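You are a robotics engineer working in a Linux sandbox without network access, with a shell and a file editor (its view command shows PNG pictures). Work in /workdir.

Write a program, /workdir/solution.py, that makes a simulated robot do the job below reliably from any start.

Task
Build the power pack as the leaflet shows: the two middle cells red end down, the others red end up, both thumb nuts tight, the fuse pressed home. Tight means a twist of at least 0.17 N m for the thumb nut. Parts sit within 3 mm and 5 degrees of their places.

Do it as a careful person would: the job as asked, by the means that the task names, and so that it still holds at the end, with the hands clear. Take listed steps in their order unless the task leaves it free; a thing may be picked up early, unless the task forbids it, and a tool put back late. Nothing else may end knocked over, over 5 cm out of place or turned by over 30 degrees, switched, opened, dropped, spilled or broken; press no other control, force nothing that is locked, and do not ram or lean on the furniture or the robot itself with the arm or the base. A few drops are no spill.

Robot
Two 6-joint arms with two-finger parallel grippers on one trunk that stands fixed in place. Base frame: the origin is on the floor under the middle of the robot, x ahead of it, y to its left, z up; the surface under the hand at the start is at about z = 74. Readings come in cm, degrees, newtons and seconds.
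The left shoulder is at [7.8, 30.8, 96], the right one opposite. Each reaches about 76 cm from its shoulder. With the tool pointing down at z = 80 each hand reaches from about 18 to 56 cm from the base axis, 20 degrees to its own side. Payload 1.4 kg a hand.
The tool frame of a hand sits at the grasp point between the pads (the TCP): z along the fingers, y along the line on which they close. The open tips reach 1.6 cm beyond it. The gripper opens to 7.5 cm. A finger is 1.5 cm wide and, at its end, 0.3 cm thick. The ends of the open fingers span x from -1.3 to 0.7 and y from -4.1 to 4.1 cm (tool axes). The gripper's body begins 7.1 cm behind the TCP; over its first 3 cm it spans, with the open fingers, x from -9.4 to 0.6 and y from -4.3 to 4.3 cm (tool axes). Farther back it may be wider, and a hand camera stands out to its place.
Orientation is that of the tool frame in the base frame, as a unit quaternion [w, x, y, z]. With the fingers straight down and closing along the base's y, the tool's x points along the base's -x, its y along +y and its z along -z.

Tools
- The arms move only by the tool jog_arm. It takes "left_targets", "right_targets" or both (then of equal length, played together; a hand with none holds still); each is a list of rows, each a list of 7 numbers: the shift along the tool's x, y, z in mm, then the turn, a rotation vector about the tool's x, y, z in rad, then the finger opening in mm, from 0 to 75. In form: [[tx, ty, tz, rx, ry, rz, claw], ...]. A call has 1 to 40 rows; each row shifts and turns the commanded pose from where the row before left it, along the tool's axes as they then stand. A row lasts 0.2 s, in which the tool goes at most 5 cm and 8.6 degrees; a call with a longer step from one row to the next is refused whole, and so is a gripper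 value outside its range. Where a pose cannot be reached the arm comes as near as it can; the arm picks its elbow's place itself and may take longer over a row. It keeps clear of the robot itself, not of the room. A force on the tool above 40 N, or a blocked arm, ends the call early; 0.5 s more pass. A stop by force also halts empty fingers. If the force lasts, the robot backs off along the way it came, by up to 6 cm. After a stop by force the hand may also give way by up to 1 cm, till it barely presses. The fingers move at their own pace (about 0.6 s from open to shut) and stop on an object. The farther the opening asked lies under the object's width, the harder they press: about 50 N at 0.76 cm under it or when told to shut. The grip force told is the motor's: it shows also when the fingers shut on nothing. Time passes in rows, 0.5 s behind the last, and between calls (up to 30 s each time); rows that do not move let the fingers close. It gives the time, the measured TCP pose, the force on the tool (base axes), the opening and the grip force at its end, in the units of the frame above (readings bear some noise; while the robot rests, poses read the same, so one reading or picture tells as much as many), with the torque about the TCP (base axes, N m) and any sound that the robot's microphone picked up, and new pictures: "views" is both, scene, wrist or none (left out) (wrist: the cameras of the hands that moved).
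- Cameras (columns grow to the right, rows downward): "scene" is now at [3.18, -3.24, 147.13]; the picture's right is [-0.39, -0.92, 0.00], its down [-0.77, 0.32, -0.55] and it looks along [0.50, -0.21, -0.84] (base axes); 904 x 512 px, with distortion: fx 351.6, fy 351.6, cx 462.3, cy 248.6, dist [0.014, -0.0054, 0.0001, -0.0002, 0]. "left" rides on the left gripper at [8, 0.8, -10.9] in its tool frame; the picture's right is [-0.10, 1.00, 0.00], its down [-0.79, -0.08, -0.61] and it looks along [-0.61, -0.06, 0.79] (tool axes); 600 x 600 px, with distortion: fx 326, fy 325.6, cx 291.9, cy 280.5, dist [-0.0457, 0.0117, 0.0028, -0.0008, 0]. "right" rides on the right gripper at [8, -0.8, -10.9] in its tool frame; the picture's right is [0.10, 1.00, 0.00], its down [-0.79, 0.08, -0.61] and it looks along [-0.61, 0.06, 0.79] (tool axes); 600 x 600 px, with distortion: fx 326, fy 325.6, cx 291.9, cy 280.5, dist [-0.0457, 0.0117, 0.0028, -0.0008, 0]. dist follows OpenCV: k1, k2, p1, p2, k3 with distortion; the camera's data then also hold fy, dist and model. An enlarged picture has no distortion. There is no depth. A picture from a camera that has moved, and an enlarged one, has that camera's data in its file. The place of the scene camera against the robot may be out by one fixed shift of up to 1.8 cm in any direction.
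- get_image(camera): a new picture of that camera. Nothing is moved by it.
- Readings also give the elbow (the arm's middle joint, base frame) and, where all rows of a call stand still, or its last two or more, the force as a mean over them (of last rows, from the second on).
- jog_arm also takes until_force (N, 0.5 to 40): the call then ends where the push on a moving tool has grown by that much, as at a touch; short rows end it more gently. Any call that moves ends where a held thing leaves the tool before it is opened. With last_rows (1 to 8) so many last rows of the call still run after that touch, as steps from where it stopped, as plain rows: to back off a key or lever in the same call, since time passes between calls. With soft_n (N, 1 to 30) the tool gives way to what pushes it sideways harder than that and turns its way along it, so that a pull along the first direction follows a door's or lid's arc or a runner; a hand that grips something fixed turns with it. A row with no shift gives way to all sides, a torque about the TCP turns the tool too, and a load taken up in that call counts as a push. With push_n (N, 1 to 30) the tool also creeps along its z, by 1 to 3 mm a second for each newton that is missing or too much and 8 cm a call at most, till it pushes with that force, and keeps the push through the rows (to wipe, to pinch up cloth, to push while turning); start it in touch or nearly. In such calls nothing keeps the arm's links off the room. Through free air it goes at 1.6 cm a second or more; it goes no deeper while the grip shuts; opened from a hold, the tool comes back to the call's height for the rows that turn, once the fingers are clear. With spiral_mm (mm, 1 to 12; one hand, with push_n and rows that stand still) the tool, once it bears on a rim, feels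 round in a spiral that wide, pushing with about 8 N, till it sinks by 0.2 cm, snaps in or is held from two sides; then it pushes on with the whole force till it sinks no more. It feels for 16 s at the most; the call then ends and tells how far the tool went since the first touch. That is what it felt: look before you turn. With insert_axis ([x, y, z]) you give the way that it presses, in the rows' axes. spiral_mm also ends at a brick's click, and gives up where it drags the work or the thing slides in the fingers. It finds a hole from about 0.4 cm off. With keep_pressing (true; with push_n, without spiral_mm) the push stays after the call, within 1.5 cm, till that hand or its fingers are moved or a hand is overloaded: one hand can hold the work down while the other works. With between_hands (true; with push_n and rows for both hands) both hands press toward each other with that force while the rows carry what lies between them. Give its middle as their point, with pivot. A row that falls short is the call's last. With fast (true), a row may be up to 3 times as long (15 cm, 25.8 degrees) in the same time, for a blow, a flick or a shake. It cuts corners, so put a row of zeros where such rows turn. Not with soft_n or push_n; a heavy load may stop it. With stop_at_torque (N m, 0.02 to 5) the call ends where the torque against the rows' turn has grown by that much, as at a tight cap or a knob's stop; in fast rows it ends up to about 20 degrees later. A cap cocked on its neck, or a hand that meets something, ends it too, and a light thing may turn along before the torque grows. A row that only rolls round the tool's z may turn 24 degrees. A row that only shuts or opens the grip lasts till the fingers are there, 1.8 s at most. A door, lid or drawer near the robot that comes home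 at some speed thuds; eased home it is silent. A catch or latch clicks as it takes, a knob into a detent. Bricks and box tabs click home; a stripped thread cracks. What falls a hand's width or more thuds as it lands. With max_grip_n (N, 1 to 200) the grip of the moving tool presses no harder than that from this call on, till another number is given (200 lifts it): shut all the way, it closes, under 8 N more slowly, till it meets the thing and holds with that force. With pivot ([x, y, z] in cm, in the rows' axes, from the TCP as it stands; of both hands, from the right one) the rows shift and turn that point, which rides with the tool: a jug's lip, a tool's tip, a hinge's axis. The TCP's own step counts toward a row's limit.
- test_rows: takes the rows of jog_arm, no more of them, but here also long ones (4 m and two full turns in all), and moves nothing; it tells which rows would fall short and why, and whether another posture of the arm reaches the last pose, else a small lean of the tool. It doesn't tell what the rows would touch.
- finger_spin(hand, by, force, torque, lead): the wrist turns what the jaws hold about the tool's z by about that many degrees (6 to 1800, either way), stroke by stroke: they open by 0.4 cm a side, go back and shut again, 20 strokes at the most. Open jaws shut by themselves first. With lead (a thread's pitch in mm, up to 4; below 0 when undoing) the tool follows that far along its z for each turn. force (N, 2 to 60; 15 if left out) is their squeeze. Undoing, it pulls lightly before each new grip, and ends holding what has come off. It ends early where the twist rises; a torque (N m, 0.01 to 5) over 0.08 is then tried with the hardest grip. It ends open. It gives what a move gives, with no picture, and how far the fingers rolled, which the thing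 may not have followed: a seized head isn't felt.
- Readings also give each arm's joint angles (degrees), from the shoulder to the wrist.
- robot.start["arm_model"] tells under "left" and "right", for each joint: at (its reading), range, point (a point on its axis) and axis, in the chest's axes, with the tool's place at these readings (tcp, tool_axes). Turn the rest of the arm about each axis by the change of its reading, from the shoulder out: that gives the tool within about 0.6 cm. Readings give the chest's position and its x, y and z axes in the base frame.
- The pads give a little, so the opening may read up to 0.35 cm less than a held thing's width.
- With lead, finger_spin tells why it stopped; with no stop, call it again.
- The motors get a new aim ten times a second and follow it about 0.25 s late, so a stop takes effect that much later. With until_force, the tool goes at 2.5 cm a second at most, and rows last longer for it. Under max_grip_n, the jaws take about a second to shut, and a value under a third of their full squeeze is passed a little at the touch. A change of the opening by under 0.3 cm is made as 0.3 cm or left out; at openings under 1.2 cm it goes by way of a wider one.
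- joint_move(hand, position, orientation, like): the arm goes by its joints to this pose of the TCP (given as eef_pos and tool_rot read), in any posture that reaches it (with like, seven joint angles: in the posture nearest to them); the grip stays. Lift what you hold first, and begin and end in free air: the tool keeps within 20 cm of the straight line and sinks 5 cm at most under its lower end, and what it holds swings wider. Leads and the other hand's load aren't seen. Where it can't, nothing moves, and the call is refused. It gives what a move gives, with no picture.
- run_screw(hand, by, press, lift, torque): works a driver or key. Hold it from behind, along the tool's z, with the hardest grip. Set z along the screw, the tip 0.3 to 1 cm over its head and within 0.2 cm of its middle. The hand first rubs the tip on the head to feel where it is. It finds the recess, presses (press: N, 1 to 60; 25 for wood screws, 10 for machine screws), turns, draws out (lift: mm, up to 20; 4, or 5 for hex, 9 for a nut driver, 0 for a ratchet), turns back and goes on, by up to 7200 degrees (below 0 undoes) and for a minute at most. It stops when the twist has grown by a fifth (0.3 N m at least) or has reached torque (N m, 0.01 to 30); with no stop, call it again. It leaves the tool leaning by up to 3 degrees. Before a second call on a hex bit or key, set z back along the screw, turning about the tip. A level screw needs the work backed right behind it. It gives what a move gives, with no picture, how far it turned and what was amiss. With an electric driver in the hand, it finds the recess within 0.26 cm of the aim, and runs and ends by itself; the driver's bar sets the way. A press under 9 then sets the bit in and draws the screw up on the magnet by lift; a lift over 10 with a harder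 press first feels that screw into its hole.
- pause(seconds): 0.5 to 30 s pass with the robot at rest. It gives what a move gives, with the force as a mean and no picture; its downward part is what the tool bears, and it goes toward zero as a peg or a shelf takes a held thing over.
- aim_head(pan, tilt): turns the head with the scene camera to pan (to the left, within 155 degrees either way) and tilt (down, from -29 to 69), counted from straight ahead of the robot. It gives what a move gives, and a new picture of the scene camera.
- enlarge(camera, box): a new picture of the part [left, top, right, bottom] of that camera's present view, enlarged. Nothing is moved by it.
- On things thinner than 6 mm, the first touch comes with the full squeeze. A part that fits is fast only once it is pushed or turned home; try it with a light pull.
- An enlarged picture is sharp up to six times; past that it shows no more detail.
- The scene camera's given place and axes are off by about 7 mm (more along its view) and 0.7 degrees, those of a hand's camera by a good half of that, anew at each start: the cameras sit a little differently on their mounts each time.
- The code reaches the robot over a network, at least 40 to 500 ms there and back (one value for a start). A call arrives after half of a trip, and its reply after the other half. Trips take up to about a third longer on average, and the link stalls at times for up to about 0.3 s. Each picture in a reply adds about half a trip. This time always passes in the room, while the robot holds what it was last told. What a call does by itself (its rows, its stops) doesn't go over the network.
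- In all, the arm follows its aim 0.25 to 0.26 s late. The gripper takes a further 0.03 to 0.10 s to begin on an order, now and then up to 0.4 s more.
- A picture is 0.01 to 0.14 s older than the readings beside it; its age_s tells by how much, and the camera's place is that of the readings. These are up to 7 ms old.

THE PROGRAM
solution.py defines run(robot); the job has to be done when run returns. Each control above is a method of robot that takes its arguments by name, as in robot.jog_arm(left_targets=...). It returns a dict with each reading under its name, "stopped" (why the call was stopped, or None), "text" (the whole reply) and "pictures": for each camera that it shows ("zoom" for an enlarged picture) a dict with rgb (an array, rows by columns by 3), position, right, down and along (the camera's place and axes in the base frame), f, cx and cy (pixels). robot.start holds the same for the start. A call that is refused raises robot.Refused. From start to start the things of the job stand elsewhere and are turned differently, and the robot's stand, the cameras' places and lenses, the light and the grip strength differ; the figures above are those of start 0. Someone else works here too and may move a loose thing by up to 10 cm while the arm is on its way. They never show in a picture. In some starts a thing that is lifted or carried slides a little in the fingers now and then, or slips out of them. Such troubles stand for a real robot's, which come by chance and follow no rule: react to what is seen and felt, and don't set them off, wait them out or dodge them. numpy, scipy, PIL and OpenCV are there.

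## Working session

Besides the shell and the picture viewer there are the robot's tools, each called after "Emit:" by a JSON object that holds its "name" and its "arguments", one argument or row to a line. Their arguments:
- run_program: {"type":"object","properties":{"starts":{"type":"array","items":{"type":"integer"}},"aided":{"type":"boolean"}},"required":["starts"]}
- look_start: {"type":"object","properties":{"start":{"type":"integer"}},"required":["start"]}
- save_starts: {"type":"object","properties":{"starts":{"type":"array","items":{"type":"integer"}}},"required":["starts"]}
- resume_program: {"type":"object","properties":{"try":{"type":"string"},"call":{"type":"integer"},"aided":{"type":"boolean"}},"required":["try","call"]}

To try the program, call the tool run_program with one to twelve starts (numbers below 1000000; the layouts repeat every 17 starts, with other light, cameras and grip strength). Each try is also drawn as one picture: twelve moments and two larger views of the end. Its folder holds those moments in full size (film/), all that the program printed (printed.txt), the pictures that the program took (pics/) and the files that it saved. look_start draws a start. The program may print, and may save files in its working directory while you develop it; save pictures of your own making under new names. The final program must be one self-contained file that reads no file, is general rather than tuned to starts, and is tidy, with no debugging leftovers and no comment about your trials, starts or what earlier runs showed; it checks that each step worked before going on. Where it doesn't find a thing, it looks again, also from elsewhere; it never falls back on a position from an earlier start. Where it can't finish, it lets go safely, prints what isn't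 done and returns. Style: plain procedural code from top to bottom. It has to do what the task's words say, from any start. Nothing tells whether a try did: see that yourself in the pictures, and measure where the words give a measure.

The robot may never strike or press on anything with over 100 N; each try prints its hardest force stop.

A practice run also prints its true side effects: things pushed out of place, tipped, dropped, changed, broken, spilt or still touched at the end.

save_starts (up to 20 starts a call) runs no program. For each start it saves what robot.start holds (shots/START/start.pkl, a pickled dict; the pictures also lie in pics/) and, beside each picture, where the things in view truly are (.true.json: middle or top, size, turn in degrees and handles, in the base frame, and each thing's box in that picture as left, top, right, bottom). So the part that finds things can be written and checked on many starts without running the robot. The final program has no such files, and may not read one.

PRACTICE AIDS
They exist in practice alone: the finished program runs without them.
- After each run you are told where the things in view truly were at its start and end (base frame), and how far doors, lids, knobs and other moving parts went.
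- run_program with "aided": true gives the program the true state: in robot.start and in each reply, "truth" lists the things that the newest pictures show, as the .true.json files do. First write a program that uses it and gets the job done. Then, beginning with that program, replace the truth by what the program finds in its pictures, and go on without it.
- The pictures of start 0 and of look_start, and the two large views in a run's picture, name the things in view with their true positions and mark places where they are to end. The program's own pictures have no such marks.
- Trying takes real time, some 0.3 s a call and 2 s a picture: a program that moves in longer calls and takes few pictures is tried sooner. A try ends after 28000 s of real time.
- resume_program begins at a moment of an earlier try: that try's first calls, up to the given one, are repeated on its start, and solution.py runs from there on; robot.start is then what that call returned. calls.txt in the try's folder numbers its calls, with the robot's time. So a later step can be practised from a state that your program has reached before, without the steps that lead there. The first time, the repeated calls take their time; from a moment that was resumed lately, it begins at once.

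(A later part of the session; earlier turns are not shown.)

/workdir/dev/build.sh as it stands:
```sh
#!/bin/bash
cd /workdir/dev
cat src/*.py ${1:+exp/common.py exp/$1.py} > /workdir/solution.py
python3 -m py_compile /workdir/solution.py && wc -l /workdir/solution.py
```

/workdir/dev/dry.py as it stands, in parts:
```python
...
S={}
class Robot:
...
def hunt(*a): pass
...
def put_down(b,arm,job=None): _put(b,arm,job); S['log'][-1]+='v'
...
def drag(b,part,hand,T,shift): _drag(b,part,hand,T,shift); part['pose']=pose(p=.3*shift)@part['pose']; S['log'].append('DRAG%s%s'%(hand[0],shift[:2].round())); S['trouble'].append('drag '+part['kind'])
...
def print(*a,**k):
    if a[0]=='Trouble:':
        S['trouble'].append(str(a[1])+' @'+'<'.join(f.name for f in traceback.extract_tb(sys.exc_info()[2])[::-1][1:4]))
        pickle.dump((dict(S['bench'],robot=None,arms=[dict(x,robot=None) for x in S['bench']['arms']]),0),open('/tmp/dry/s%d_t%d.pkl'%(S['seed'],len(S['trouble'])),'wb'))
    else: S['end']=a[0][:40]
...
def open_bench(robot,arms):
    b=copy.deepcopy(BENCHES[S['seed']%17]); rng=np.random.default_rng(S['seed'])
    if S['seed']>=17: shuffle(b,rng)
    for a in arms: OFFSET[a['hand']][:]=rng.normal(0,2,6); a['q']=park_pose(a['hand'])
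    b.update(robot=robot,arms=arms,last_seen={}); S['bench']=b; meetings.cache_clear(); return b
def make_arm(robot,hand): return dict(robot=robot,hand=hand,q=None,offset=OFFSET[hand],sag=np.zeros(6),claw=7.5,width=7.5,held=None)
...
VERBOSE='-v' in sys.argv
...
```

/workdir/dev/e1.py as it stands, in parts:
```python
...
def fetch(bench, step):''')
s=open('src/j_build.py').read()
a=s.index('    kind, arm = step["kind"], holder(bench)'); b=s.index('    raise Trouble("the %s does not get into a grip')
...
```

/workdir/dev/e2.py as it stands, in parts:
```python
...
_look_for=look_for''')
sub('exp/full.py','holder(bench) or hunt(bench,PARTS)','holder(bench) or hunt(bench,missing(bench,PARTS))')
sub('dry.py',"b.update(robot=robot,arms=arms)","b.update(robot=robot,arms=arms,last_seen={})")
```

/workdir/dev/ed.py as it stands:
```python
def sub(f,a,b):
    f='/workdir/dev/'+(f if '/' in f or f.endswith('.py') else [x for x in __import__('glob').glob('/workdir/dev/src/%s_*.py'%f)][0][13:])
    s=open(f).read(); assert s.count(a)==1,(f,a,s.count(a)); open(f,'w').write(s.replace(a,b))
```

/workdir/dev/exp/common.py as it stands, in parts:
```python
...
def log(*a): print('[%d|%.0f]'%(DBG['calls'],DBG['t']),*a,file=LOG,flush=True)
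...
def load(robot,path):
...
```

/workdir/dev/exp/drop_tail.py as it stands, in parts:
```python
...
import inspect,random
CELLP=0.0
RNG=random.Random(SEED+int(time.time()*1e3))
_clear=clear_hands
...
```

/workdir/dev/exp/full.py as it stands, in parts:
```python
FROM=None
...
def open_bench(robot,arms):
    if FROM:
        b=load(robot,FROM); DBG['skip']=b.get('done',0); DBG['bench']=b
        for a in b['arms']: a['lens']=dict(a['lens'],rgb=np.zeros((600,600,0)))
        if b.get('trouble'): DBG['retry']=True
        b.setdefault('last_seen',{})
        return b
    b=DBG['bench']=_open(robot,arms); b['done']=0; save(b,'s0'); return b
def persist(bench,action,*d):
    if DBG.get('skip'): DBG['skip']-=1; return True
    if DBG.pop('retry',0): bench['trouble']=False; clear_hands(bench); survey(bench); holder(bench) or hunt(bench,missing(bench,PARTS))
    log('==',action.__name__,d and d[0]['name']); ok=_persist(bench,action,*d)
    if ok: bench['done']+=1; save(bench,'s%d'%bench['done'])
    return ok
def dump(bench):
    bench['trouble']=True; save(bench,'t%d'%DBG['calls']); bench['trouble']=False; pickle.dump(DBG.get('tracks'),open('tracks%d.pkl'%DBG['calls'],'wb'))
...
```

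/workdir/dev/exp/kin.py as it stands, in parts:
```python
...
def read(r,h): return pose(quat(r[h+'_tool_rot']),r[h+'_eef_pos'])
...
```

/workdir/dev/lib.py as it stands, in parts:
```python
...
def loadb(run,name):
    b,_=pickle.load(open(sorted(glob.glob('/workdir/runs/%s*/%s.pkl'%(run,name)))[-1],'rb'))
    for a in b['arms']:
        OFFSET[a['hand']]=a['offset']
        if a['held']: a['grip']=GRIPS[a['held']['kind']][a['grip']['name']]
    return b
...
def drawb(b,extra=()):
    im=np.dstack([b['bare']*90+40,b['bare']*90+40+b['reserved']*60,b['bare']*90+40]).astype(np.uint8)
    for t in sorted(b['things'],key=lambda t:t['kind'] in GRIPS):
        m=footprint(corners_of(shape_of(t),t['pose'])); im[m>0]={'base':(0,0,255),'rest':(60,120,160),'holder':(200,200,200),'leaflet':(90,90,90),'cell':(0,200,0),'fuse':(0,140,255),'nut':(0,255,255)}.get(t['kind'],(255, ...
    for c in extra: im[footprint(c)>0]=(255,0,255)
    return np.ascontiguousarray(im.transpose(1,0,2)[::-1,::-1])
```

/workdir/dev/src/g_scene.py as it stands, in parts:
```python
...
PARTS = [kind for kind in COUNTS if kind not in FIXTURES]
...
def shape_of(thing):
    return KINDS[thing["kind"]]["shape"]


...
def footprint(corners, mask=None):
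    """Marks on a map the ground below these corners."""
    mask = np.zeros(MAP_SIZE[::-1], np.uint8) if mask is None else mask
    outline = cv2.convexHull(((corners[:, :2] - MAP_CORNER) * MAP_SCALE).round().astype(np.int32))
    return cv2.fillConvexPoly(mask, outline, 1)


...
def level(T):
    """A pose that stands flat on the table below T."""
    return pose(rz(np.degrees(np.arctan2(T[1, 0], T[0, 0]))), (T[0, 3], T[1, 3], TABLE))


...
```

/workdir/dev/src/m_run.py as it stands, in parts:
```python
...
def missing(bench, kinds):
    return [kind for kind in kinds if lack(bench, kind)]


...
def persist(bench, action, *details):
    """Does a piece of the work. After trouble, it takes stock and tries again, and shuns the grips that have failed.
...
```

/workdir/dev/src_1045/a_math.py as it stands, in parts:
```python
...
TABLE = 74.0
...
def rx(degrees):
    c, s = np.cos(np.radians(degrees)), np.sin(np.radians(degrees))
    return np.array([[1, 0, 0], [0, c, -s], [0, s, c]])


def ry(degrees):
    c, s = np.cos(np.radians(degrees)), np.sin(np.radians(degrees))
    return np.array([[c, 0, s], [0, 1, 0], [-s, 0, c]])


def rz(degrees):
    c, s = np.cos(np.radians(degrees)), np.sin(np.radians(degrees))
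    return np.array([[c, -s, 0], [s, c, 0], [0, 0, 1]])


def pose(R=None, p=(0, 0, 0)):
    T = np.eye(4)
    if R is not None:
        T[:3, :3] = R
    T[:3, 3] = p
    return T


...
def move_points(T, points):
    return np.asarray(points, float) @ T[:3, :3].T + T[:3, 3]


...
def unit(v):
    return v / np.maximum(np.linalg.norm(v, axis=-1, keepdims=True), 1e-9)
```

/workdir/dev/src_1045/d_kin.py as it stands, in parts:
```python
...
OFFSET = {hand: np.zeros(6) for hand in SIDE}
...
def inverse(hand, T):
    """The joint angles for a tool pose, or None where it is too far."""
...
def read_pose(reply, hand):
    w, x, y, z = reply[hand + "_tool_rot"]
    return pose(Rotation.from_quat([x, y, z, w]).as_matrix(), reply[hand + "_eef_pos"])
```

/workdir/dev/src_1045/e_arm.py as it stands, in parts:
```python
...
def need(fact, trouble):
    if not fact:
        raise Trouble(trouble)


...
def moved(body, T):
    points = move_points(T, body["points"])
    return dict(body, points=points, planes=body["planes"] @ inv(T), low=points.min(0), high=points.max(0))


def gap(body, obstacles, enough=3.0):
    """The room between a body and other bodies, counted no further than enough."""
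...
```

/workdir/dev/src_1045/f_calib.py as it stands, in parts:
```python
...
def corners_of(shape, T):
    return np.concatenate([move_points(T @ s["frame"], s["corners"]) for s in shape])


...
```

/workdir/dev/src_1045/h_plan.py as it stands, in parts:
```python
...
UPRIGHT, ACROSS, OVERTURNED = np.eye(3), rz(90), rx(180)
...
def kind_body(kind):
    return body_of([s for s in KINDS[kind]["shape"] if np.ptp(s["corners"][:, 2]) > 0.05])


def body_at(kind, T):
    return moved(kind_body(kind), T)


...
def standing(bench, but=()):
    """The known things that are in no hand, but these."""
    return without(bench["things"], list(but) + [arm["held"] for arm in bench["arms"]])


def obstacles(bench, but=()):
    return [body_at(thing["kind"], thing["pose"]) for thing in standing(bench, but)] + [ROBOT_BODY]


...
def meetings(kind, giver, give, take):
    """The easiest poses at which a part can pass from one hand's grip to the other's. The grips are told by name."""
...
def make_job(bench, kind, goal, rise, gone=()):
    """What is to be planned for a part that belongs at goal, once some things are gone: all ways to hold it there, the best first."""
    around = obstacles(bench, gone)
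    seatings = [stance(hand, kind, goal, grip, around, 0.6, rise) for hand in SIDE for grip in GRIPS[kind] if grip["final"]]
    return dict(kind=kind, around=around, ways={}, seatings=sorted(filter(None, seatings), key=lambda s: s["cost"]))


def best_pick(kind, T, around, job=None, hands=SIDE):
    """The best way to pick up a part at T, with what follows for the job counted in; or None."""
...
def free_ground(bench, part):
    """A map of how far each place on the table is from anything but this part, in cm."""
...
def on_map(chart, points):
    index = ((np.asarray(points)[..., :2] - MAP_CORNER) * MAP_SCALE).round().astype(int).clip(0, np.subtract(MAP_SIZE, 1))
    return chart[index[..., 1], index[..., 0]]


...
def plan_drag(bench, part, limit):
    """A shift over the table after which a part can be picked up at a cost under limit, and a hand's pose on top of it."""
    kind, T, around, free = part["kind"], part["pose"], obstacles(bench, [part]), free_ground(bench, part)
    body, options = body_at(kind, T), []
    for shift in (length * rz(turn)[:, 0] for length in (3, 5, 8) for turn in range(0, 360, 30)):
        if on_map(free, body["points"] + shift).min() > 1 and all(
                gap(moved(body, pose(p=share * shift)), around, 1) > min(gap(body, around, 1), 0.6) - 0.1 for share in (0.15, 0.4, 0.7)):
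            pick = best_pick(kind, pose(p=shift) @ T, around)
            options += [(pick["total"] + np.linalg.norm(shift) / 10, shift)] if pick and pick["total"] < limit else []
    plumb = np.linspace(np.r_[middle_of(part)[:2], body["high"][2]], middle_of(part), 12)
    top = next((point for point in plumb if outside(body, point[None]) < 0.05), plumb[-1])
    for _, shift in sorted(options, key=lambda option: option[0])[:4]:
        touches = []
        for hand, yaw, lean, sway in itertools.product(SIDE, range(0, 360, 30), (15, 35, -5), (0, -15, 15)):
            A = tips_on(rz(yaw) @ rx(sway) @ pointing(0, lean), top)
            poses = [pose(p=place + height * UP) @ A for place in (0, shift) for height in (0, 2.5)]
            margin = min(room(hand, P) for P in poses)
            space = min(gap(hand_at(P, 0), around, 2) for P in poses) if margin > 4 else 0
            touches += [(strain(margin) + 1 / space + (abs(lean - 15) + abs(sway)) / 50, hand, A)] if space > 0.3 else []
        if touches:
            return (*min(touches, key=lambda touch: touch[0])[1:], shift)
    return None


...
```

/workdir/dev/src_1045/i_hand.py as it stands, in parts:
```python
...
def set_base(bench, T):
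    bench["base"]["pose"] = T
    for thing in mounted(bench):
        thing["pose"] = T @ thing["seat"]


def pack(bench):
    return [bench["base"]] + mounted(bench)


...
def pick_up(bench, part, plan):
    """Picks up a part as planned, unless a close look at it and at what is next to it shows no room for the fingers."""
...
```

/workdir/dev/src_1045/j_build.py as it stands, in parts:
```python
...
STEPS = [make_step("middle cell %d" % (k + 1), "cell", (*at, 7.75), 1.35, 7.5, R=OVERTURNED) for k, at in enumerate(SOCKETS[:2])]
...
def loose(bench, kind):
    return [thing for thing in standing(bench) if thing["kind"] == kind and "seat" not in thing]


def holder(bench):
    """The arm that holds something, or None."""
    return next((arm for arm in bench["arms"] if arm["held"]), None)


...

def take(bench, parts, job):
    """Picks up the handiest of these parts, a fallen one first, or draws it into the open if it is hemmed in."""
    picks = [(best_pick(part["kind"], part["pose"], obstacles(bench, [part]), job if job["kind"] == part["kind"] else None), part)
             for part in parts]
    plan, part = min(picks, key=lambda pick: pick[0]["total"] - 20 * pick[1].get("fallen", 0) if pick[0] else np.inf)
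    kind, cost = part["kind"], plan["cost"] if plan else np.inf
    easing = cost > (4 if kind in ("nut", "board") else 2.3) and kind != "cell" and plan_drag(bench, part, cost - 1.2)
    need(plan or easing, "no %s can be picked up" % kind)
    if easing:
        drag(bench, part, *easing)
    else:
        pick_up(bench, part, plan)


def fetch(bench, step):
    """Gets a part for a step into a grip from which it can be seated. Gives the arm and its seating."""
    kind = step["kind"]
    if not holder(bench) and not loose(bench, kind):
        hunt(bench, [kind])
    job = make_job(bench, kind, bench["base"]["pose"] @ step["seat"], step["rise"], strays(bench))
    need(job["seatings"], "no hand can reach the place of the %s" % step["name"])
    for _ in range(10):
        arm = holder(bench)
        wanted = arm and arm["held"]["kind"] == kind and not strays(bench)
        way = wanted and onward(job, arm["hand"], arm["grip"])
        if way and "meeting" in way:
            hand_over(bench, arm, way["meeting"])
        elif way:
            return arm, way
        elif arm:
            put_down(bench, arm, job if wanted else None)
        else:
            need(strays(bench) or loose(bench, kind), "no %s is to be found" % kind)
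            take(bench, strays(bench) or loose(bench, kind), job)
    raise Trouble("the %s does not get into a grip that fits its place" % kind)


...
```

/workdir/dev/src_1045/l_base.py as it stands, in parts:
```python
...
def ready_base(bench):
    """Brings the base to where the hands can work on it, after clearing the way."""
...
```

View /workdir/dev/a.png

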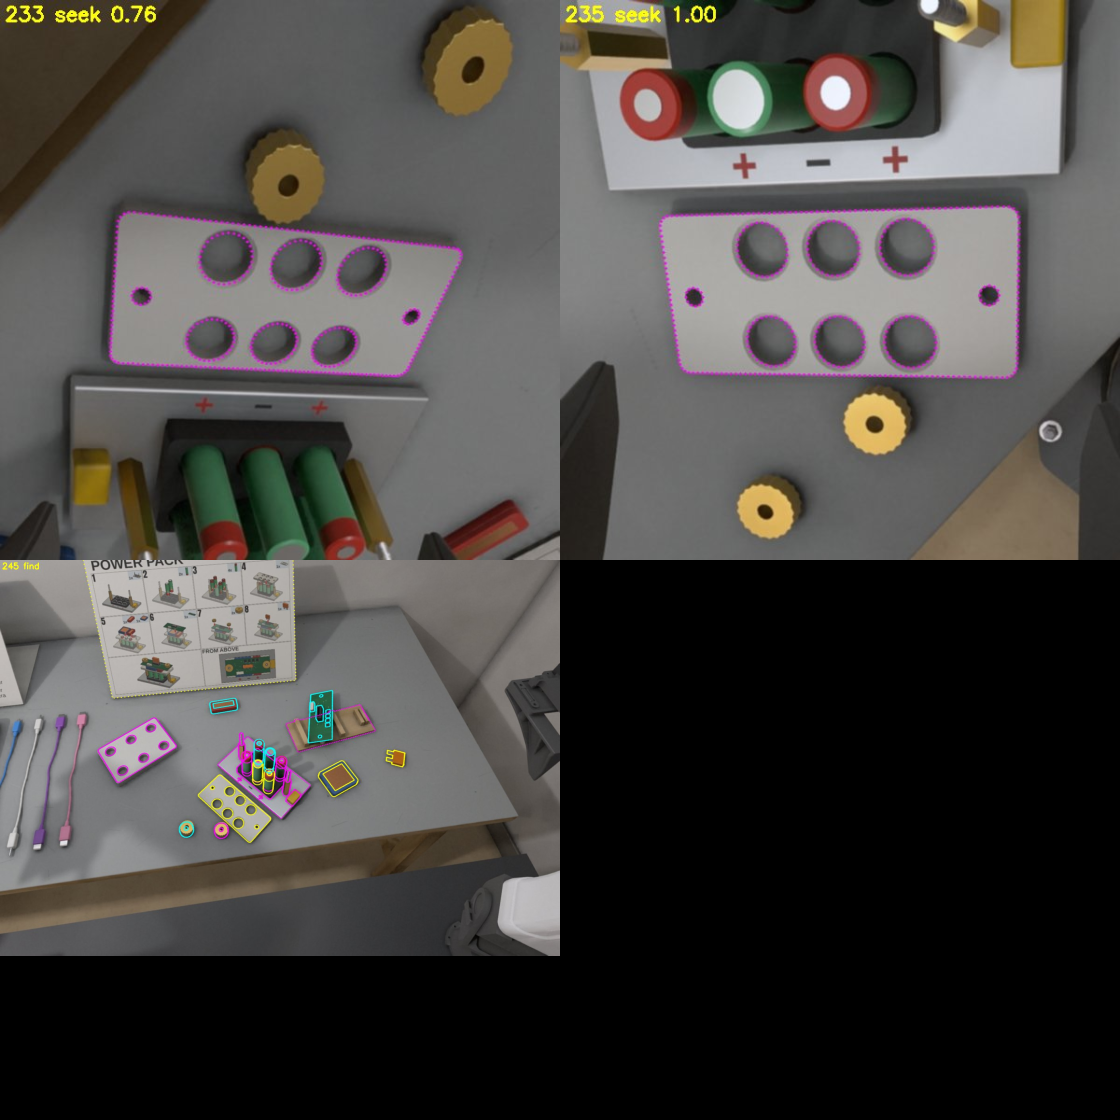

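```bash
cd /workdir/dev; cat dry.py
```

```text
"""dry.py a-b : ideal robot; seeds < 17 are the real layouts, others are shuffled"""
exec(open('/workdir/dev/lib.py').read())
import copy,traceback,builtins
BENCHES=pickle.load(open('/workdir/dev/benches.pkl','rb'))
S={}
class Robot:
    class Refused(Exception): pass
def drive(arm,path,wait=2,free=True,press=0.0,**o):
    arm['q']=np.array(path[-1]); S['t']+=.2*(len(path)+wait+2)+.9
    if arm['claw']>0: arm['width']=arm['claw']
def set_fingers(arm,o):
    arm['claw']=float(np.clip(o,0,7.5)); arm['width']=arm['claw'] or S['w']; S['t']+=1.5
def renew_aim(arm): pass
_grasp=grasp
def grasp(arm,part,grip,T,up,rise):
    S['w']=grip['width']; _grasp(arm,part,grip,T,up,rise); S['log'].append('%s%s%d'%(arm['hand'][0].upper(),part['kind'][:2],grip['lean'])); S['room']=min(S['room'],room(arm['hand'],T))
def close_look(bench,arm,things,margin): company(bench); S['t']+=.5; return dict(frame=np.eye(4))
def locate(*a): return True
def see_hold(*a,**k): return True
def see_pack(*a,**k): pass
def track(p,shape,T,*a,**k): return T,1.
def hunt(*a): pass
def survey(*a): pass
def seat_error(bench,arm,part): return np.zeros(3),0,part['pose']
def see_nut(*a): S['w']=2.38
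def screw_on(arm,nut,ends):
    S['ends']=np.ptp(ends); swing(arm,nut,ends); nut['seat']=lifted(nut['seat'],-PITCH*np.ptp(ends)/360); nut['pose']=lifted(nut['pose'],-PITCH*np.ptp(ends)/360)
    if nut['seat'][2,3]<NUT_HOME: nut['twists']=[.3]*3; S['log'].append('(%d)'%S['ends'])
_slide=slide_base
def slide_base(b,path):
    _slide(b,path); B=b['base']['pose']; S['log'].append('[%.0f,%.0f,%.0f a%.1f]'%(*B[:2,3],np.degrees(np.arctan2(B[1,0],B[0,0])),awkwardness(B)))
_put=put_down
def put_down(b,arm,job=None): _put(b,arm,job); S['log'][-1]+='v'
_drag=drag
def drag(b,part,hand,T,shift): _drag(b,part,hand,T,shift); part['pose']=pose(p=.3*shift)@part['pose']; S['log'].append('DRAG%s%s'%(hand[0],shift[:2].round())); S['trouble'].append('drag '+part['kind'])
_seat=seat_part
def seat_part(b,step):
    for a in b['arms']: a['snap_heard']=True
    _seat(b,step); S['log'][-1]+='.'
_route=route
def route(b,arm,q):
    t=time.process_time(); r=_route(b,arm,q); S['route']+=time.process_time()-t; return r
def print(*a,**k):
    if a[0]=='Trouble:':
        S['trouble'].append(str(a[1])+' @'+'<'.join(f.name for f in traceback.extract_tb(sys.exc_info()[2])[::-1][1:4]))
        pickle.dump((dict(S['bench'],robot=None,arms=[dict(x,robot=None) for x in S['bench']['arms']]),0),open('/tmp/dry/s%d_t%d.pkl'%(S['seed'],len(S['trouble'])),'wb'))
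    else: S['end']=a[0][:40]
def shuffle(b,rng):
    def ok(t,T,m):
        body=moved(kind_body(t['kind']),T); others=[o for o in b['things'] if o is not t and not (o['kind']==SUPPORT.get(t['kind']) and t.get('on'))]
        fp=footprint(corners_of(shape_of(t),T)); d=distance_from(1-b['bare'])
        if d[fp>0].min()<.5 or T[0,3]>66: return False
        return all(distance_from(footprint(corners_of(shape_of(o),o['pose'])))[fp>0].min()>m for o in others)
    for t in [b['base']]+[t for t in b['things'] if t['kind'] in GRIPS and t['kind']!='base']*2:
        if t['kind']=='cell' and t['pose'][2,3]>TABLE+.2 and any(o['kind']=='holder' and np.linalg.norm((o['pose']-t['pose'])[:2,3])<6 for o in b['things']): continue
        for _ in range(40):
            p=t['pose'][:3,3]; T=pose(p=p+np.r_[rng.uniform(-7,7,2)*((.7,1) if t is not b['base'] else (.5,.5)),0])@pose(rz(rng.uniform(0,360)))@pose(p=-p)@t['pose']
            if t['kind'] in('board','fuse') and t['pose'][2,3]>TABLE+.9 and any(o['kind']=='rest' and np.linalg.norm((o['pose']-t['pose'])[:2,3])<8 for o in b['things']): break
            if ok(t,T,2.0): t['pose']=T; break
def open_bench(robot,arms):
    b=copy.deepcopy(BENCHES[S['seed']%17]); rng=np.random.default_rng(S['seed'])
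    if S['seed']>=17: shuffle(b,rng)
    for a in arms: OFFSET[a['hand']][:]=rng.normal(0,2,6); a['q']=park_pose(a['hand'])
    b.update(robot=robot,arms=arms,last_seen={}); S['bench']=b; meetings.cache_clear(); return b
def make_arm(robot,hand): return dict(robot=robot,hand=hand,q=None,offset=OFFSET[hand],sag=np.zeros(6),claw=7.5,width=7.5,held=None)
def one(seed):
    S.clear(); S.update(seed=seed,t=0,log=[''],trouble=[],room=99,route=0,w=0,end='crash'); t=time.process_time()
    try: run(Robot())
    except Exception: S['trouble'].append(traceback.format_exc()[-400:])
    builtins.print(seed,S['end'],'cpu %.0f (route %.0f) sim %.0f room %.0f'%(time.process_time()-t,S['route'],S['t'],S['room']),' '.join(S['log']) if VERBOSE or S['trouble'] else len(S['log']),flush=True)
    for x in sorted(set(S['trouble']),key=S['trouble'].index): builtins.print('    T%d x%d'%(S['trouble'].index(x)+1,S['trouble'].count(x)),x,flush=True)
VERBOSE='-v' in sys.argv
os.makedirs('/tmp/dry',exist_ok=True)
if __name__=='__main__':
    for arg in sys.argv[1].split(','):
        a=[int(x) for x in arg.split('-')]
        for seed in range(a[0],a[-1]+1): one(seed)
```

```bash
cd /workdir/dev; python - <<'EOF'
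from ed import sub
s=open('src/j_build.py').read()
i=s.index('def take('); j=s.index('def fetch(')
new='''def take(bench, parts, job, shunned=()):
    """Picks up the handiest of these parts, a fallen one first. One that is hemmed in is drawn into the open, or its neighbour is taken."""
    picks = [(best_pick(part["kind"], part["pose"], obstacles(bench, [part]), job if job["kind"] == part["kind"] else None), part)
             for part in parts]
    plan, part = min(picks, key=lambda pick: pick[0]["total"] - 20 * pick[1].get("fallen", 0) if pick[0] else np.inf)
    kind, cost = part["kind"], plan["cost"] if plan else np.inf
    easing = cost > {"nut": 4, "board": 4, "cell": 99}.get(kind, 2.3) and plan_drag(bench, part, cost - 1.2)
    if easing:
        drag(bench, part, *easing)
    elif plan:
        pick_up(bench, part, plan)
    else:
        neighbours = [thing for thing in standing(bench, [*parts, *shunned, *pack(bench)]) if thing["kind"] in PARTS
                      and gap(body_at(kind, part["pose"]), [body_at(thing["kind"], thing["pose"])]) < 3]
        need(neighbours, "no %s can be picked up" % kind)
        take(bench, neighbours, job, [*parts, *shunned])


'''
open('src/j_build.py','w').write(s[:i]+new+s[j:])
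EOF
cat > dry_drop.py <<'EOF'
"""dry_drop.py a-b : a part lies close to the pack or to other things"""
__name__='x'; exec(open('/workdir/dev/dry.py').read())
def ready(k):
    f='/tmp/dry/ready%d.pkl'%k
    if not os.path.exists(f):
        S.update(seed=k,t=0,log=[''],trouble=[],room=99,route=0,w=0); b=open_bench(None,[make_arm(None,h) for h in('right','left')]); b['tried']=[]; ready_base(b); pickle.dump((b,dict(OFFSET)),open(f,'wb'))
    b,off=pickle.load(open(f,'rb'))
    for a in b['arms']: OFFSET[a['hand']]=a['offset']; a.pop('grip',0)
    b['robot']=Robot(); meetings.cache_clear(); return b
WAYS={'cell':[ry(90)]*4+[UPRIGHT,OVERTURNED],'frame':[UPRIGHT],'wide cap':[UPRIGHT,OVERTURNED],'narrow cap':[UPRIGHT,OVERTURNED,ry(90)],'board':[UPRIGHT,rx(30),rx(-30)],'nut':[UPRIGHT,OVERTURNED,rx(35)],'fuse':[rx(90)]}
def trial(seed):
    rng=np.random.default_rng(seed); b=ready(seed%17); S.clear(); S.update(seed=seed,t=0,log=[''],trouble=[],room=99,route=0,w=0,end='',bench=b); t=time.process_time()
    k=rng.choice([0,1,3,5,6,6,7,7,8,8,9,9,10,11,12,12])
    for step in STEPS[:k]:
        p=loose(b,step['kind'])[0]; p.update(seat=step['seat'],step=step['name'])
    set_base(b,b['base']['pose']); step=STEPS[k]; part=loose(b,step['kind'])[0]; kind=step['kind']; around=obstacles(b,[part]); w=rng.integers(len(WAYS[kind]))
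    def fits(T): body=body_at(kind,T); return gap(body,around)>.05 and on_map(b['bare'],body['points']).all() and body['low'][0]>21
    while True:
        R=rz(rng.uniform(0,360))@WAYS[kind][w]; pts=kind_body(kind)['points']@R.T; B=b['base']['pose']
        p=move_points(B,(rng.normal(0,7),rng.normal(0,8),0)); T=pose(R,(p[0],p[1],TABLE-pts[:,2].min()))
        if fits(T): break
    d=unit((B-T)[:3,3]*(1,1,0)) if rng.random()<.5 else rz(rng.uniform(0,360))[:,0]
    for _ in range(rng.integers(0,25)):
        if fits(pose(p=.25*d)@T): T=pose(p=.25*d)@T
    part.update(pose=T,askew=True,fallen=True)
    try: ok=persist(b,seat_part,step)
    except Exception: ok=False; S['trouble'].append(traceback.format_exc()[-300:])
    if not ok or VERBOSE: builtins.print(seed,step['name'],'way',w,'gap %.1f'%gap(body_at(kind,T),around),'OK' if ok else 'FAIL',' '.join(S['log'])[:80],sorted(set(x[:70] for x in S['trouble'])),'%.0fs'%(time.process_time()-t),flush=True)
    return ok
r=[trial(seed) for arg in sys.argv[1].split(',') for a in [[int(x) for x in arg.split('-')]] for seed in range(a[0],a[-1]+1)]
builtins.print(sum(r),'of',len(r))
EOF
export OMP_NUM_THREADS=1; mkdir -p /tmp/dry; (timeout 500 python dry_drop.py 0-59 > /tmp/dd1.txt 2>&1 &) ; sleep 45; timeout 450 python dry_drop.py 68-127 > /tmp/dd2.txt 2>&1; sleep 5; cat /tmp/dd1.txt /tmp/dd2.txt | cut -c1-200
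```

```text
31 narrow cap way 2 gap 0.1 FAIL  ['ir/dev/dry_drop.py", line 26, in trial\n    try: ok=persist(b,seat_part', 'no narrow cap can be picked up @take<fetch<place_part'] 0s
40 narrow cap way 2 gap 0.3 FAIL  ['ir/dev/dry_drop.py", line 26, in trial\n    try: ok=persist(b,seat_part', 'no narrow cap can be picked up @take<fetch<place_part'] 0s
46 narrow cap way 2 gap 0.1 FAIL  ['ir/dev/dry_drop.py", line 26, in trial\n    try: ok=persist(b,seat_part', 'no narrow cap can be picked up @take<fetch<place_part'] 0s
76 narrow cap way 2 gap 0.2 FAIL  ['ir/dev/dry_drop.py", line 26, in trial\n    try: ok=persist(b,seat_part', 'no narrow cap can be picked up @take<fetch<place_part'] 0s
106 narrow cap way 2 gap 0.1 FAIL  ['ir/dev/dry_drop.py", line 26, in trial\n    try: ok=persist(b,seat_part', 'no narrow cap can be picked up @take<fetch<place_part'] 0s
110 narrow cap way 2 gap 0.1 FAIL  ['ir/dev/dry_drop.py", line 26, in trial\n    try: ok=persist(b,seat_part', 'no narrow cap can be picked up @take<fetch<place_part'] 0s
57 of 60
```

```bash
cd /workdir/dev; export OMP_NUM_THREADS=1; sed -i "s/sorted(set(x\[:70\] for x/sorted(set((x[:70] if '@' in x else x[-200:]) for x/" dry_drop.py; timeout 100 python dry_drop.py 31 | cut -c1-500; timeout 400 python dry_drop.py 111-127 -v | cut -c1-200
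```

```text
31 narrow cap way 2 gap 0.1 FAIL  ['^^^^^^^^^^^^^^\n  File "/workdir/dev/src/m_run.py", line 139, in persist\n    hunt(bench, lost, afar=False)\n    ~~~~^^^^^^^^^^^^^^^^^^^^^^^^^\nTypeError: hunt() got an unexpected keyword argument \'afar\'\n', 'no narrow cap can be picked up @take<fetch<place_part'] 0s
0 of 1
111 wide cap way 0 gap 0.3 OK  Rwi0. [] 0s
112 outer cell 4 way 0 gap 3.0 OK  Rce10v Lce0 Rce10. [] 3s
113 spacer frame way 0 gap 1.9 OK  Lfr10v Rfr0. [] 0s
114 outer cell 2 way 4 gap 0.4 OK  Rce10. [] 1s
115 board way 2 gap 1.3 OK  DRAGr[-0. -3.] Rbo40v Rbo10. ['drag board'] 1s
116 outer cell 4 way 1 gap 1.5 OK  Lce0 Rce10. [] 5s
117 outer cell 2 way 5 gap 0.6 OK  Rce-10 Lce20. [] 6s
118 wide cap way 1 gap 0.1 OK  Lwi0v Rwi-10 Lwi20. [] 5s
119 wide cap way 1 gap 0.3 OK  Lwi-10 Rwi20. [] 2s
120 spacer frame way 0 gap 2.2 OK  Rfr0. [] 0s
121 spacer frame way 0 gap 0.3 OK  Lfr10. [] 0s
122 thumb nut 2 way 2 gap 0.1 OK  Lnu30. [] 0s
123 middle cell 1 way 4 gap 1.0 OK  Rce-10 Lce0. [] 7s
124 fuse way 0 gap 0.2 OK  DRAGl[3. 1.] Lfu0 Rfu10. ['drag fuse'] 1s
125 wide cap way 1 gap 1.8 OK  Rwi0 Lwi20. [] 2s
126 spacer frame way 0 gap 1.1 OK  Lfr20. [] 0s
127 narrow cap way 0 gap 1.4 OK  Rna0. [] 0s
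17 of 17
```

```bash
cd /workdir/dev; python - <<'EOF'
from ed import sub
sub('h','''    """A shift over the table after which a part can be picked up at a cost under limit, and a hand's pose on top of it."""''',
'''    """A shift over the table after which a part can be picked up at a cost under limit, and a hand's pose on top of it.

    As a last resort, it is a shift that may topple the part."""''')
sub('h','''    body, options = body_at(kind, T), []
    for shift in (length * rz(turn)[:, 0] for length in (3, 5, 8) for turn in range(0, 360, 30)):''','''    body, options = body_at(kind, T), []
    for shift in (length * level(T)[:3, :3] @ rz(turn)[:, 0] for length in (3, 5, 8, 12) for turn in range(0, 360, 30)):''')
sub('h','''            options += [(pick["total"] + np.linalg.norm(shift) / 10, shift)] if pick and pick["total"] < limit else []''',
'''            cost = pick["total"] if pick else 50 + np.ptp(body["points"] @ unit(shift))
            options += [(cost + np.linalg.norm(shift) / 10, shift)] if cost < limit else []''')
sub('j','''    easing = cost > {"nut": 4, "board": 4, "cell": 99}.get(kind, 2.3) and plan_drag(bench, part, cost - 1.2)
''','''    bearable = {"nut": 4, "board": 4, "cell": np.inf if part["pose"][2, 2] ** 2 > 0.5 else 99}.get(kind, 2.3)
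    easing = cost > bearable and plan_drag(bench, part, cost - 1.2)
''')
s=open('dry.py').read().replace('def hunt(*a): pass','def hunt(*a,**k): pass')
s=s.replace("S['trouble'].append('drag '+part['kind'])","S['trouble'].append('drag '+part['kind']); topple(part)\ndef topple(part):\n    if 'cap' in part['kind'] and part['pose'][2,2]**2<.1: part['pose']=level(part['pose']@pose(ry(90)))")
open('dry.py','w').write(s)
EOF
export OMP_NUM_THREADS=1; (timeout 560 python dry_drop.py 31,40,46,76,106,110,200-260 > /tmp/dd1.txt 2>&1 &) ; cat > t1.py <<'EOF'
__name__='x'; exec(open('/workdir/dev/dry.py').read())
b=loadb('047_start12','t245'); b['robot']=Robot(); S.update(seed=0,t=0,log=[''],trouble=[],room=99,route=0,w=0,end='',bench=b)
builtins.print(persist(b,seat_part,STEPS[6]),S['log'],S['trouble'])
EOF
python t1.py; timeout 520 python dry_drop.py 300-370 > /tmp/dd2.txt 2>&1; sleep 5; cat /tmp/dd1.txt /tmp/dd2.txt | cut -c1-200
```

```text
False ['', 'Rnu0v', 'Rnu0v', 'Rnu0v', 'Rnu0v', 'Rnu0v', 'Lnu10v'] ['the frame does not get into a grip that fits its place @place_part<seat_part<seat_part', 'no frame can be picked up @take<fetch<place_part', 'no frame can be picked up @take<fetch<place_part', 'no frame can be picked up @take<fetch<place_part', 'no frame can be picked up @take<fetch<place_part', 'no frame can be picked up @take<fetch<place_part', 'no frame can be picked up @take<fetch<place_part']
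67 of 67
71 of 71
```

```bash
cd /workdir/dev; cat > t1.py <<'EOF'
__name__='x'; exec(open('/workdir/dev/dry.py').read())
b=loadb('047_start12','t245'); b['robot']=Robot(); S.update(seed=0,t=0,log=[''],trouble=[],room=99,route=0,w=0,end='',bench=b); b['tried']=[]
P=builtins.print
part=loose(b,'frame')[0]
def rep():
    kind,T,around,free=part['kind'],part['pose'],obstacles(b,[part]),free_ground(b,part); body=body_at(kind,T)
    P('gap',gap(body,around,1),[t['pose'][:2,3] for t in loose(b,'nut')],T[:3,3])
    for L in (3,5,8,12):
        P(L,[(round(float(on_map(free,body['points']+s).min()),1),round(min(gap(moved(body,pose(p=k*s)),around,1) for k in(.15,.4,.7)),1)) for turn in range(0,360,30) for s in [L*level(T)[:3,:3]@rz(turn)[:,0]]])
    P(plan_drag(b,part,np.inf))
rep()
job=make_job(b,'frame',b['base']['pose']@STEPS[6]['seat'],5.2)
take(b,[part],job); put_down(b,holder(b)); rep()
cv2.imwrite('a.png',cv2.resize(drawb(b),None,fx=2,fy=2,interpolation=0))
EOF
python t1.py
```

```text
gap 0.5428182305647802 [array([30.  ,  6.12]), array([28.98,  0.02])] [33.07 -2.73 74.09]
3 [(0.5, 0.5), (0.0, -0.4), (0.0, -0.4), (0.0, -0.4), (0.0, -0.5), (0.0, -0.4), (0.0, 0.6), (0.0, -0.1), (0.0, -0.5), (0.0, -0.5), (0.0, -0.5), (0.0, -0.1)]
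5 [(0.5, 0.6), (0.0, -0.4), (0.0, -0.4), (0.0, -0.4), (0.0, -0.5), (0.0, -0.4), (0.0, 0.6), (0.0, -0.5), (0.0, -0.5), (0.0, -0.5), (0.0, -0.5), (0.0, -0.5)]
8 [(0.8, 0.5), (0.5, -0.4), (0.0, -0.4), (0.0, -0.4), (0.0, -0.5), (0.0, -0.5), (0.0, 0.5), (0.0, -0.5), (0.0, -0.5), (0.0, -0.5), (0.0, -0.5), (0.0, -0.5)]
12 [(0.0, 0.5), (0.0, -0.4), (0.0, -0.4), (0.0, -0.4), (0.0, -0.5), (0.0, -0.4), (0.0, 0.6), (0.0, -0.5), (0.0, -0.5), (0.0, -0.5), (0.0, -0.5), (0.0, -0.5)]
None
gap 0.9663667529190114 [array([30.  ,  6.12]), array([28.,  2.])] [33.07 -2.73 74.09]
3 [(0.5, 1.0), (0.0, 1), (0.0, 0.9), (0.0, 0.6), (0.0, 0.9), (0.0, 1), (0.0, 1.0), (0.0, -0.1), (0.0, -0.5), (0.0, -0.5), (0.0, -0.5), (0.0, -0.1)]
5 [(0.5, 1.0), (0.2, 0.9), (0.0, -0.3), (0.0, -0.3), (0.0, -0.3), (0.0, 0.9), (0.0, 1.0), (0.0, -0.5), (0.0, -0.5), (0.0, -0.5), (0.0, -0.5), (0.0, -0.5)]
8 [(0.8, 1.0), (0.0, -0.1), (0.0, -0.2), (0.0, -0.4), (0.0, -0.3), (0.0, -0.1), (0.0, 1.0), (0.0, -0.5), (0.0, -0.5), (0.0, -0.5), (0.0, -0.5), (0.0, -0.5)]
12 [(0.0, 1.0), (0.0, 0.3), (0.0, -0.4), (0.0, -0.3), (0.0, -0.4), (0.0, -0.4), (0.0, 1.0), (0.0, -0.5), (0.0, -0.5), (0.0, -0.5), (0.0, -0.5), (0.0, -0.5)]
None
```

View /workdir/dev/a.png

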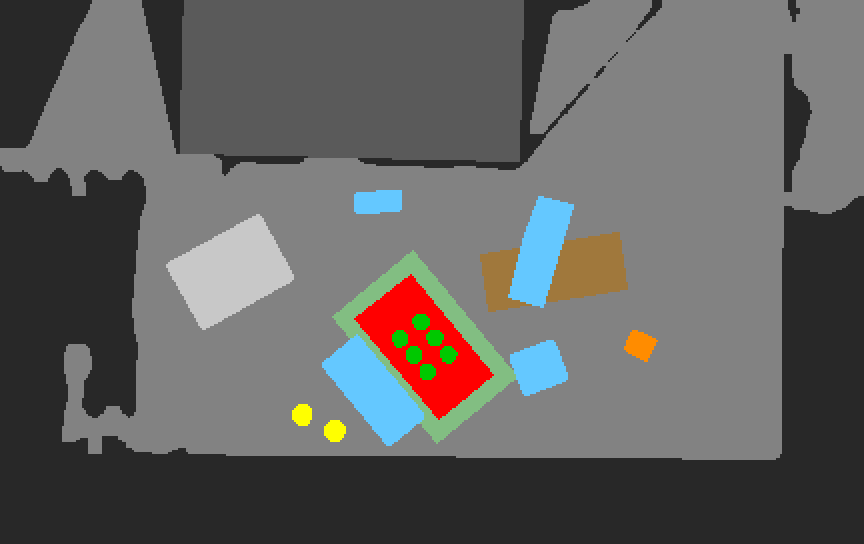

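```bash
cd /workdir/dev; python - <<'EOF'
from ed import sub
sub('h','''        if on_map(free, body["points"] + shift).min() > 1 and all(''','''        if on_map(free, body["points"] + shift).min() > 0.6 and all(''')
sub('j','''        need(neighbours, "no %s can be picked up" % kind)
''','''        need(neighbours, "no %s can be picked up" % kind)
        bench["reserved"] |= cv2.dilate(footprint(corners_of(shape_of(part), part["pose"])), np.ones((25, 25)))
''')
sub('j','''["pose"])]) < 3]''','''["pose"])], 6) < 5]''')
EOF
cat > t1.py <<'EOF'
__name__='x'; exec(open('/workdir/dev/dry.py').read())
b=loadb('047_start12','t245'); b['robot']=Robot(); S.update(seed=0,t=0,log=[''],trouble=[],room=99,route=0,w=0,end='',bench=b)
builtins.print(persist(b,seat_part,STEPS[6]),S['log'],S['trouble'])
b=loadb('047_start12','t245'); b['robot']=Robot(); S.update(seed=0,t=0,log=[''],trouble=[],room=99,route=0,w=0,end='',bench=b)
loose(b,'nut')[0]['pose'][:2,3]=(37,7)
builtins.print(persist(b,seat_part,STEPS[6]),S['log'],S['trouble'])
EOF
python t1.py; export OMP_NUM_THREADS=1; (timeout 400 python dry.py 0-7 > /tmp/dd1.txt 2>&1 &) ;  timeout 420 python dry.py 8-16 > /tmp/dd2.txt 2>&1; cat /tmp/dd1.txt /tmp/dd2.txt | cut -c1-100
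```

```text
True ['', 'DRAGl[6. 5.]', 'DRAGl[-1.  3.]', 'Rfr10.'] ['drag frame', 'drag frame']
True ['', 'DRAGl[6. 5.]', 'Lnu0v', 'Rnu0v', 'DRAGl[-1.  3.]', 'Rfr10.'] ['drag frame', 'drag frame']
0 The pack is built. cpu 18 (route 2) sim 964 room 18 24
1 The pack is built. cpu 16 (route 2) sim 995 room 16 25
2 The pack is built. cpu 19 (route 2) sim 903 room 11 22
3 The pack is built. cpu 16 (route 2) sim 875 room 10 21
4 The pack is built. cpu 29 (route 2) sim 921 room 17 23
5 The pack is built. cpu 34 (route 2) sim 973 room 9 24
6 The pack is built. cpu 27 (route 2) sim 1000 room 13 25
7 The pack is built. cpu 24 (route 2) sim 938 room 7 24
8 The pack is built. cpu 20 (route 2) sim 931 room 14 23
9 The pack is built. cpu 16 (route 2) sim 894 room 17 20
10 The pack is built. cpu 38 (route 3) sim 1041 room 8 28
11 The pack is built. cpu 27 (route 2) sim 1020 room 13 26
12 The pack is built. cpu 27 (route 3) sim 961 room 17 24
13 The pack is built. cpu 22 (route 3) sim 984 room 19 25
14 The pack is built. cpu 16 (route 3) sim 896 room 14 20
15 The pack is built. cpu 30 (route 2) sim 1002 room 13  Rce0v Lnu0v Lnu0v Rba30 [36,-2,87 a0.5] Rce
    T1 x1 drag fuse
16 The pack is built. cpu 18 (route 2) sim 890 room 10 23
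```

```bash
cd /workdir/dev; cat > rs.sh <<'EOF'
#!/bin/bash
# rs.sh RUN checkpoint [RUN checkpoint ...] : builds for resume ; rs.sh alone: builds for a whole run
cd /workdir/dev; L=""
while [ -n "$1" ]; do L="$L'/workdir/runs/$1/$2.pkl',"; echo -n "$1 "; grep "SAVED $2 " ../runs/$1/log.txt; shift; shift; done
sed -i "1s#.*#FROM=[$L]#" exp/full.py
./build.sh full
EOF
cat > dr.sh <<'EOF'
#!/bin/bash
# dr.sh CELLP UNTIL PHASES [RUN ckpt ...] : build with injected slips
cd /workdir/dev; A=$1; B=$2; C=$3; shift; shift; shift; ./rs.sh "$@" | grep SAVED
(cat exp/full.py; echo "SEED=1; CELLP=$A; UNTIL=$B; PHASES=$C"; cat exp/drop_tail.py) > exp/drop.py; ./build.sh drop
EOF
python - <<'EOF'
s=open('exp/drop_tail.py').read().replace("\nCELLP=0.0",""); open('exp/drop_tail.py','w').write(s)
s=open('exp/full.py').read().replace("b=load(robot,FROM);","b=load(robot,min(FROM,key=lambda f:sum(abs(a['q']-a['offset']-inverse(a['hand'],read_pose(robot.start,a['hand']))).sum()+abs(a['width']-robot.start[a['hand']+'_grip_width']) for a in pickle.load(open(f,'rb'))[0]['arms'])));")
s=s.replace("holder(bench) or hunt(bench,missing(bench,PARTS))","holder(bench) or hunt(bench,missing(bench,PARTS),False)")
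open('exp/full.py','w').write(s)
EOF
ls ../runs/047_start11/t[0-9]*.pkl; ./dr.sh 0 99 "'low'" 047_start11 t$(ls ../runs/047_start11/t[0-9]*.pkl | head -1 | grep -o 't[0-9]*.pkl' | tr -d 't.pkl') 047_start12 t217
```

```text
../runs/047_start11/t235.pkl
../runs/047_start11/t251.pkl
047_start11 [235|561] SAVED t235 call 235
047_start12 [217|524] SAVED t217 call 217
2692 /workdir/solution.py
```

Emit:
{"name": "resume_program", "arguments": {
  "try": "047_start11",
  "call": 235,
  "aided": true
}}

```text
start 11: the program ran to its end; ended at 1752 s after 548 calls; force stops 0; side effects: bp end is still touched; picture: runs/048_start11/film.png
truly, at the start (base frame, cm): pack base middle [55.7, 0.2, 78.9], turned -167.0 degrees; cell middle [64.0, 22.8, 77.2], turned -36.0 degrees; cell middle [57.3, 16.6, 77.6], turned -98.0 degrees; cell middle [56.6, 12.0, 77.6], turned -98.0 degrees; cell middle [52.6, 21.9, 77.6], turned -98.0 degrees; cell middle [51.9, 17.3, 77.6], turned -98.0 degrees; cell middle [37.3, -0.4, 77.2], turned 151.0 degrees; spacer frame middle [40.7, 14.6, 74.4], turned -93.0 degrees; wide contact cap middle [44.6, -20.4, 74.6], turned 151.0 degrees; narrow contact cap middle [61.6, -13.4, 74.6], turned 8.0 degrees; protection board middle [43.7, -32.9, 75.4], turned -72.0 degrees; thumb nut middle [33.7, -24.3, 74.7], turned 82.0 degrees; thumb nut middle [38.2, -6.4, 74.7], turned -63.0 degrees; fuse middle [48.3, -16.4, 74.4], turned 114.0 degrees; blue plug middle [38.1, 41.5, 74.6], turned -90.0 degrees; white plug middle [37.9, 37.0, 74.6], turned -90.0 degrees
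truly, at the end (base frame, cm): pack base middle [40.1, -11.9, 78.9], turned -123.0 degrees; cell middle [37.2, -13.2, 78.5], turned -145.0 degrees; cell middle [40.1, -15.1, 78.5], turned -32.0 degrees; cell middle [43.0, -10.5, 78.5], turned 146.0 degrees; cell middle [38.6, -11.0, 78.5], turned -51.0 degrees; cell middle [40.2, -8.7, 78.5], turned 157.0 degrees; spacer frame middle [40.1, -11.9, 80.6], turned -123.0 degrees; wide contact cap middle [40.9, -10.7, 81.7], turned 58.0 degrees; narrow contact cap middle [38.3, -14.5, 83.2], turned -123.0 degrees; protection board middle [45.3, -37.9, 75.4], turned -1.0 degrees; thumb nut middle [33.7, -24.3, 74.7], turned 82.0 degrees; thumb nut middle [34.7, 3.9, 74.7], turned 77.0 degrees; fuse middle [48.8, -17.1, 74.4], turned 116.0 degrees; board rest middle [54.6, -22.8, 75.0], turned -89.0 degrees; blue plug middle [38.1, 41.5, 74.6], turned -90.0 degrees; white plug middle [37.9, 37.0, 74.6], turned -90.0 degrees
[819] INJECT trim wide cap row 3 of 11 [ 41.1 -11.1  84.6]
[820] T: something has slipped out of the right hand
[1004] INJECT down narrow cap row 6 of 12 [ 38.3 -14.8  83.8]
[1005] T: something has slipped out of the right hand
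[1074] T: the fingers did not shut on the narrow cap
[1112] T: the fingers did not shut on the narrow cap
[1460] T: the narrow cap does not go into its place
[1752] T: the narrow cap does not go into its place
sist2(bench,action,*d)
  File "solution.py", line 2641, in persist
    log('==',action.__name__,d and d[0]['name']); ok=_persist(bench,action,*d)
                                                     ~~~~~~~~^^^^^^^^^^^^^^^^^
  File "solution.py", line 2425, in persist
    clear_hands(bench)
    ~~~~~~~~~~~^^^^^^^
  File "solution.py", line 2661, in clear_hands
    if DBG['troubles']>4: raise RuntimeError('given up')
                          ^^^^^^^^^^^^^^^^^^^^^^^^^^^^^^
RuntimeError: given up
```

Emit:
{"name": "resume_program", "arguments": {
  "try": "047_start12",
  "call": 217,
  "aided": true
}}

```text
start 12: the program ran to its end; ended at 1465 s after 436 calls; force stops 0; side effects: bp end is still touched; picture: runs/049_start12/film.png
truly, at the start (base frame, cm): pack base middle [46.6, -2.9, 78.9], turned -95.0 degrees; cell middle [59.2, 20.4, 77.2], turned -17.0 degrees; cell middle [50.8, 16.9, 77.6], turned -60.0 degrees; cell middle [58.1, 2.8, 77.2], turned -175.0 degrees; cell middle [43.8, 18.3, 77.6], turned -60.0 degrees; cell middle [46.1, 14.3, 77.6], turned -60.0 degrees; cell middle [35.0, 3.2, 77.2], turned -18.0 degrees; spacer frame middle [33.0, 17.9, 74.4], turned -99.0 degrees; wide contact cap middle [36.8, -23.0, 74.6], turned -159.0 degrees; narrow contact cap middle [57.3, -2.8, 74.6], turned 3.0 degrees; protection board middle [50.8, -23.0, 75.9], turned 164.0 degrees; thumb nut middle [30.7, -12.0, 74.7], turned 113.0 degrees; thumb nut middle [35.8, -13.3, 74.7], turned 83.0 degrees; fuse middle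 [39.6, -35.6, 74.4], turned -25.0 degrees; blue plug middle [33.1, 41.5, 74.6], turned -90.0 degrees; white plug middle [32.9, 37.0, 74.6], turned -90.0 degrees
truly, at the end (base frame, cm): pack base middle [39.4, -8.8, 78.9], turned -140.0 degrees; cell middle [38.5, -11.8, 78.5], turned -63.0 degrees; cell middle [40.3, -5.8, 78.5], turned 39.0 degrees; cell middle [36.2, -9.2, 78.5], turned 89.0 degrees; cell middle [38.3, -7.5, 78.5], turned -107.0 degrees; cell middle [42.5, -8.4, 78.5], turned 126.0 degrees; cell middle [40.5, -10.0, 78.5], turned -17.0 degrees; spacer frame middle [39.4, -8.8, 80.6], turned -140.0 degrees; wide contact cap middle [40.4, -7.9, 81.7], turned -140.0 degrees; narrow contact cap middle [36.9, -10.7, 83.2], turned 40.0 degrees; protection board middle [50.8, -23.0, 75.9], turned 164.0 degrees; thumb nut middle [29.8, 0.3, 74.7], turned -52.0 degrees; thumb nut middle [31.0, 6.4, 74.7], turned 96.0 degrees; board rest middle [48.6, -24.7, 75.0], turned -81.0 degrees; blue plug middle [33.1, 41.5, 74.6], turned -90.0 degrees; white plug middle [32.9, 37.0, 74.6], turned -90.0 degrees
[698] INJECT lift wide cap row 1 of 8 [ 36.4 -22.6  79.2]
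[699] T: something has slipped out of the right hand
[742] T: the wide cap is not where it was
[913] INJECT down narrow cap row 8 of 12 [37.3 -9.8 84. ]
[915] T: something has slipped out of the right hand
[1016] T: the right hand does not see the narrow cap that it is to take
[1073] T: the right hand does not see the narrow cap that it is to take
[1128] T: the right hand does not see the narrow cap that it is to take
[1465] T: the narrow cap does not go into its place
sist2(bench,action,*d)
  File "solution.py", line 2641, in persist
    log('==',action.__name__,d and d[0]['name']); ok=_persist(bench,action,*d)
                                                     ~~~~~~~~^^^^^^^^^^^^^^^^^
  File "solution.py", line 2425, in persist
    clear_hands(bench)
    ~~~~~~~~~~~^^^^^^^
  File "solution.py", line 2661, in clear_hands
    if DBG['troubles']>4: raise RuntimeError('given up')
                          ^^^^^^^^^^^^^^^^^^^^^^^^^^^^^^
RuntimeError: given up
```

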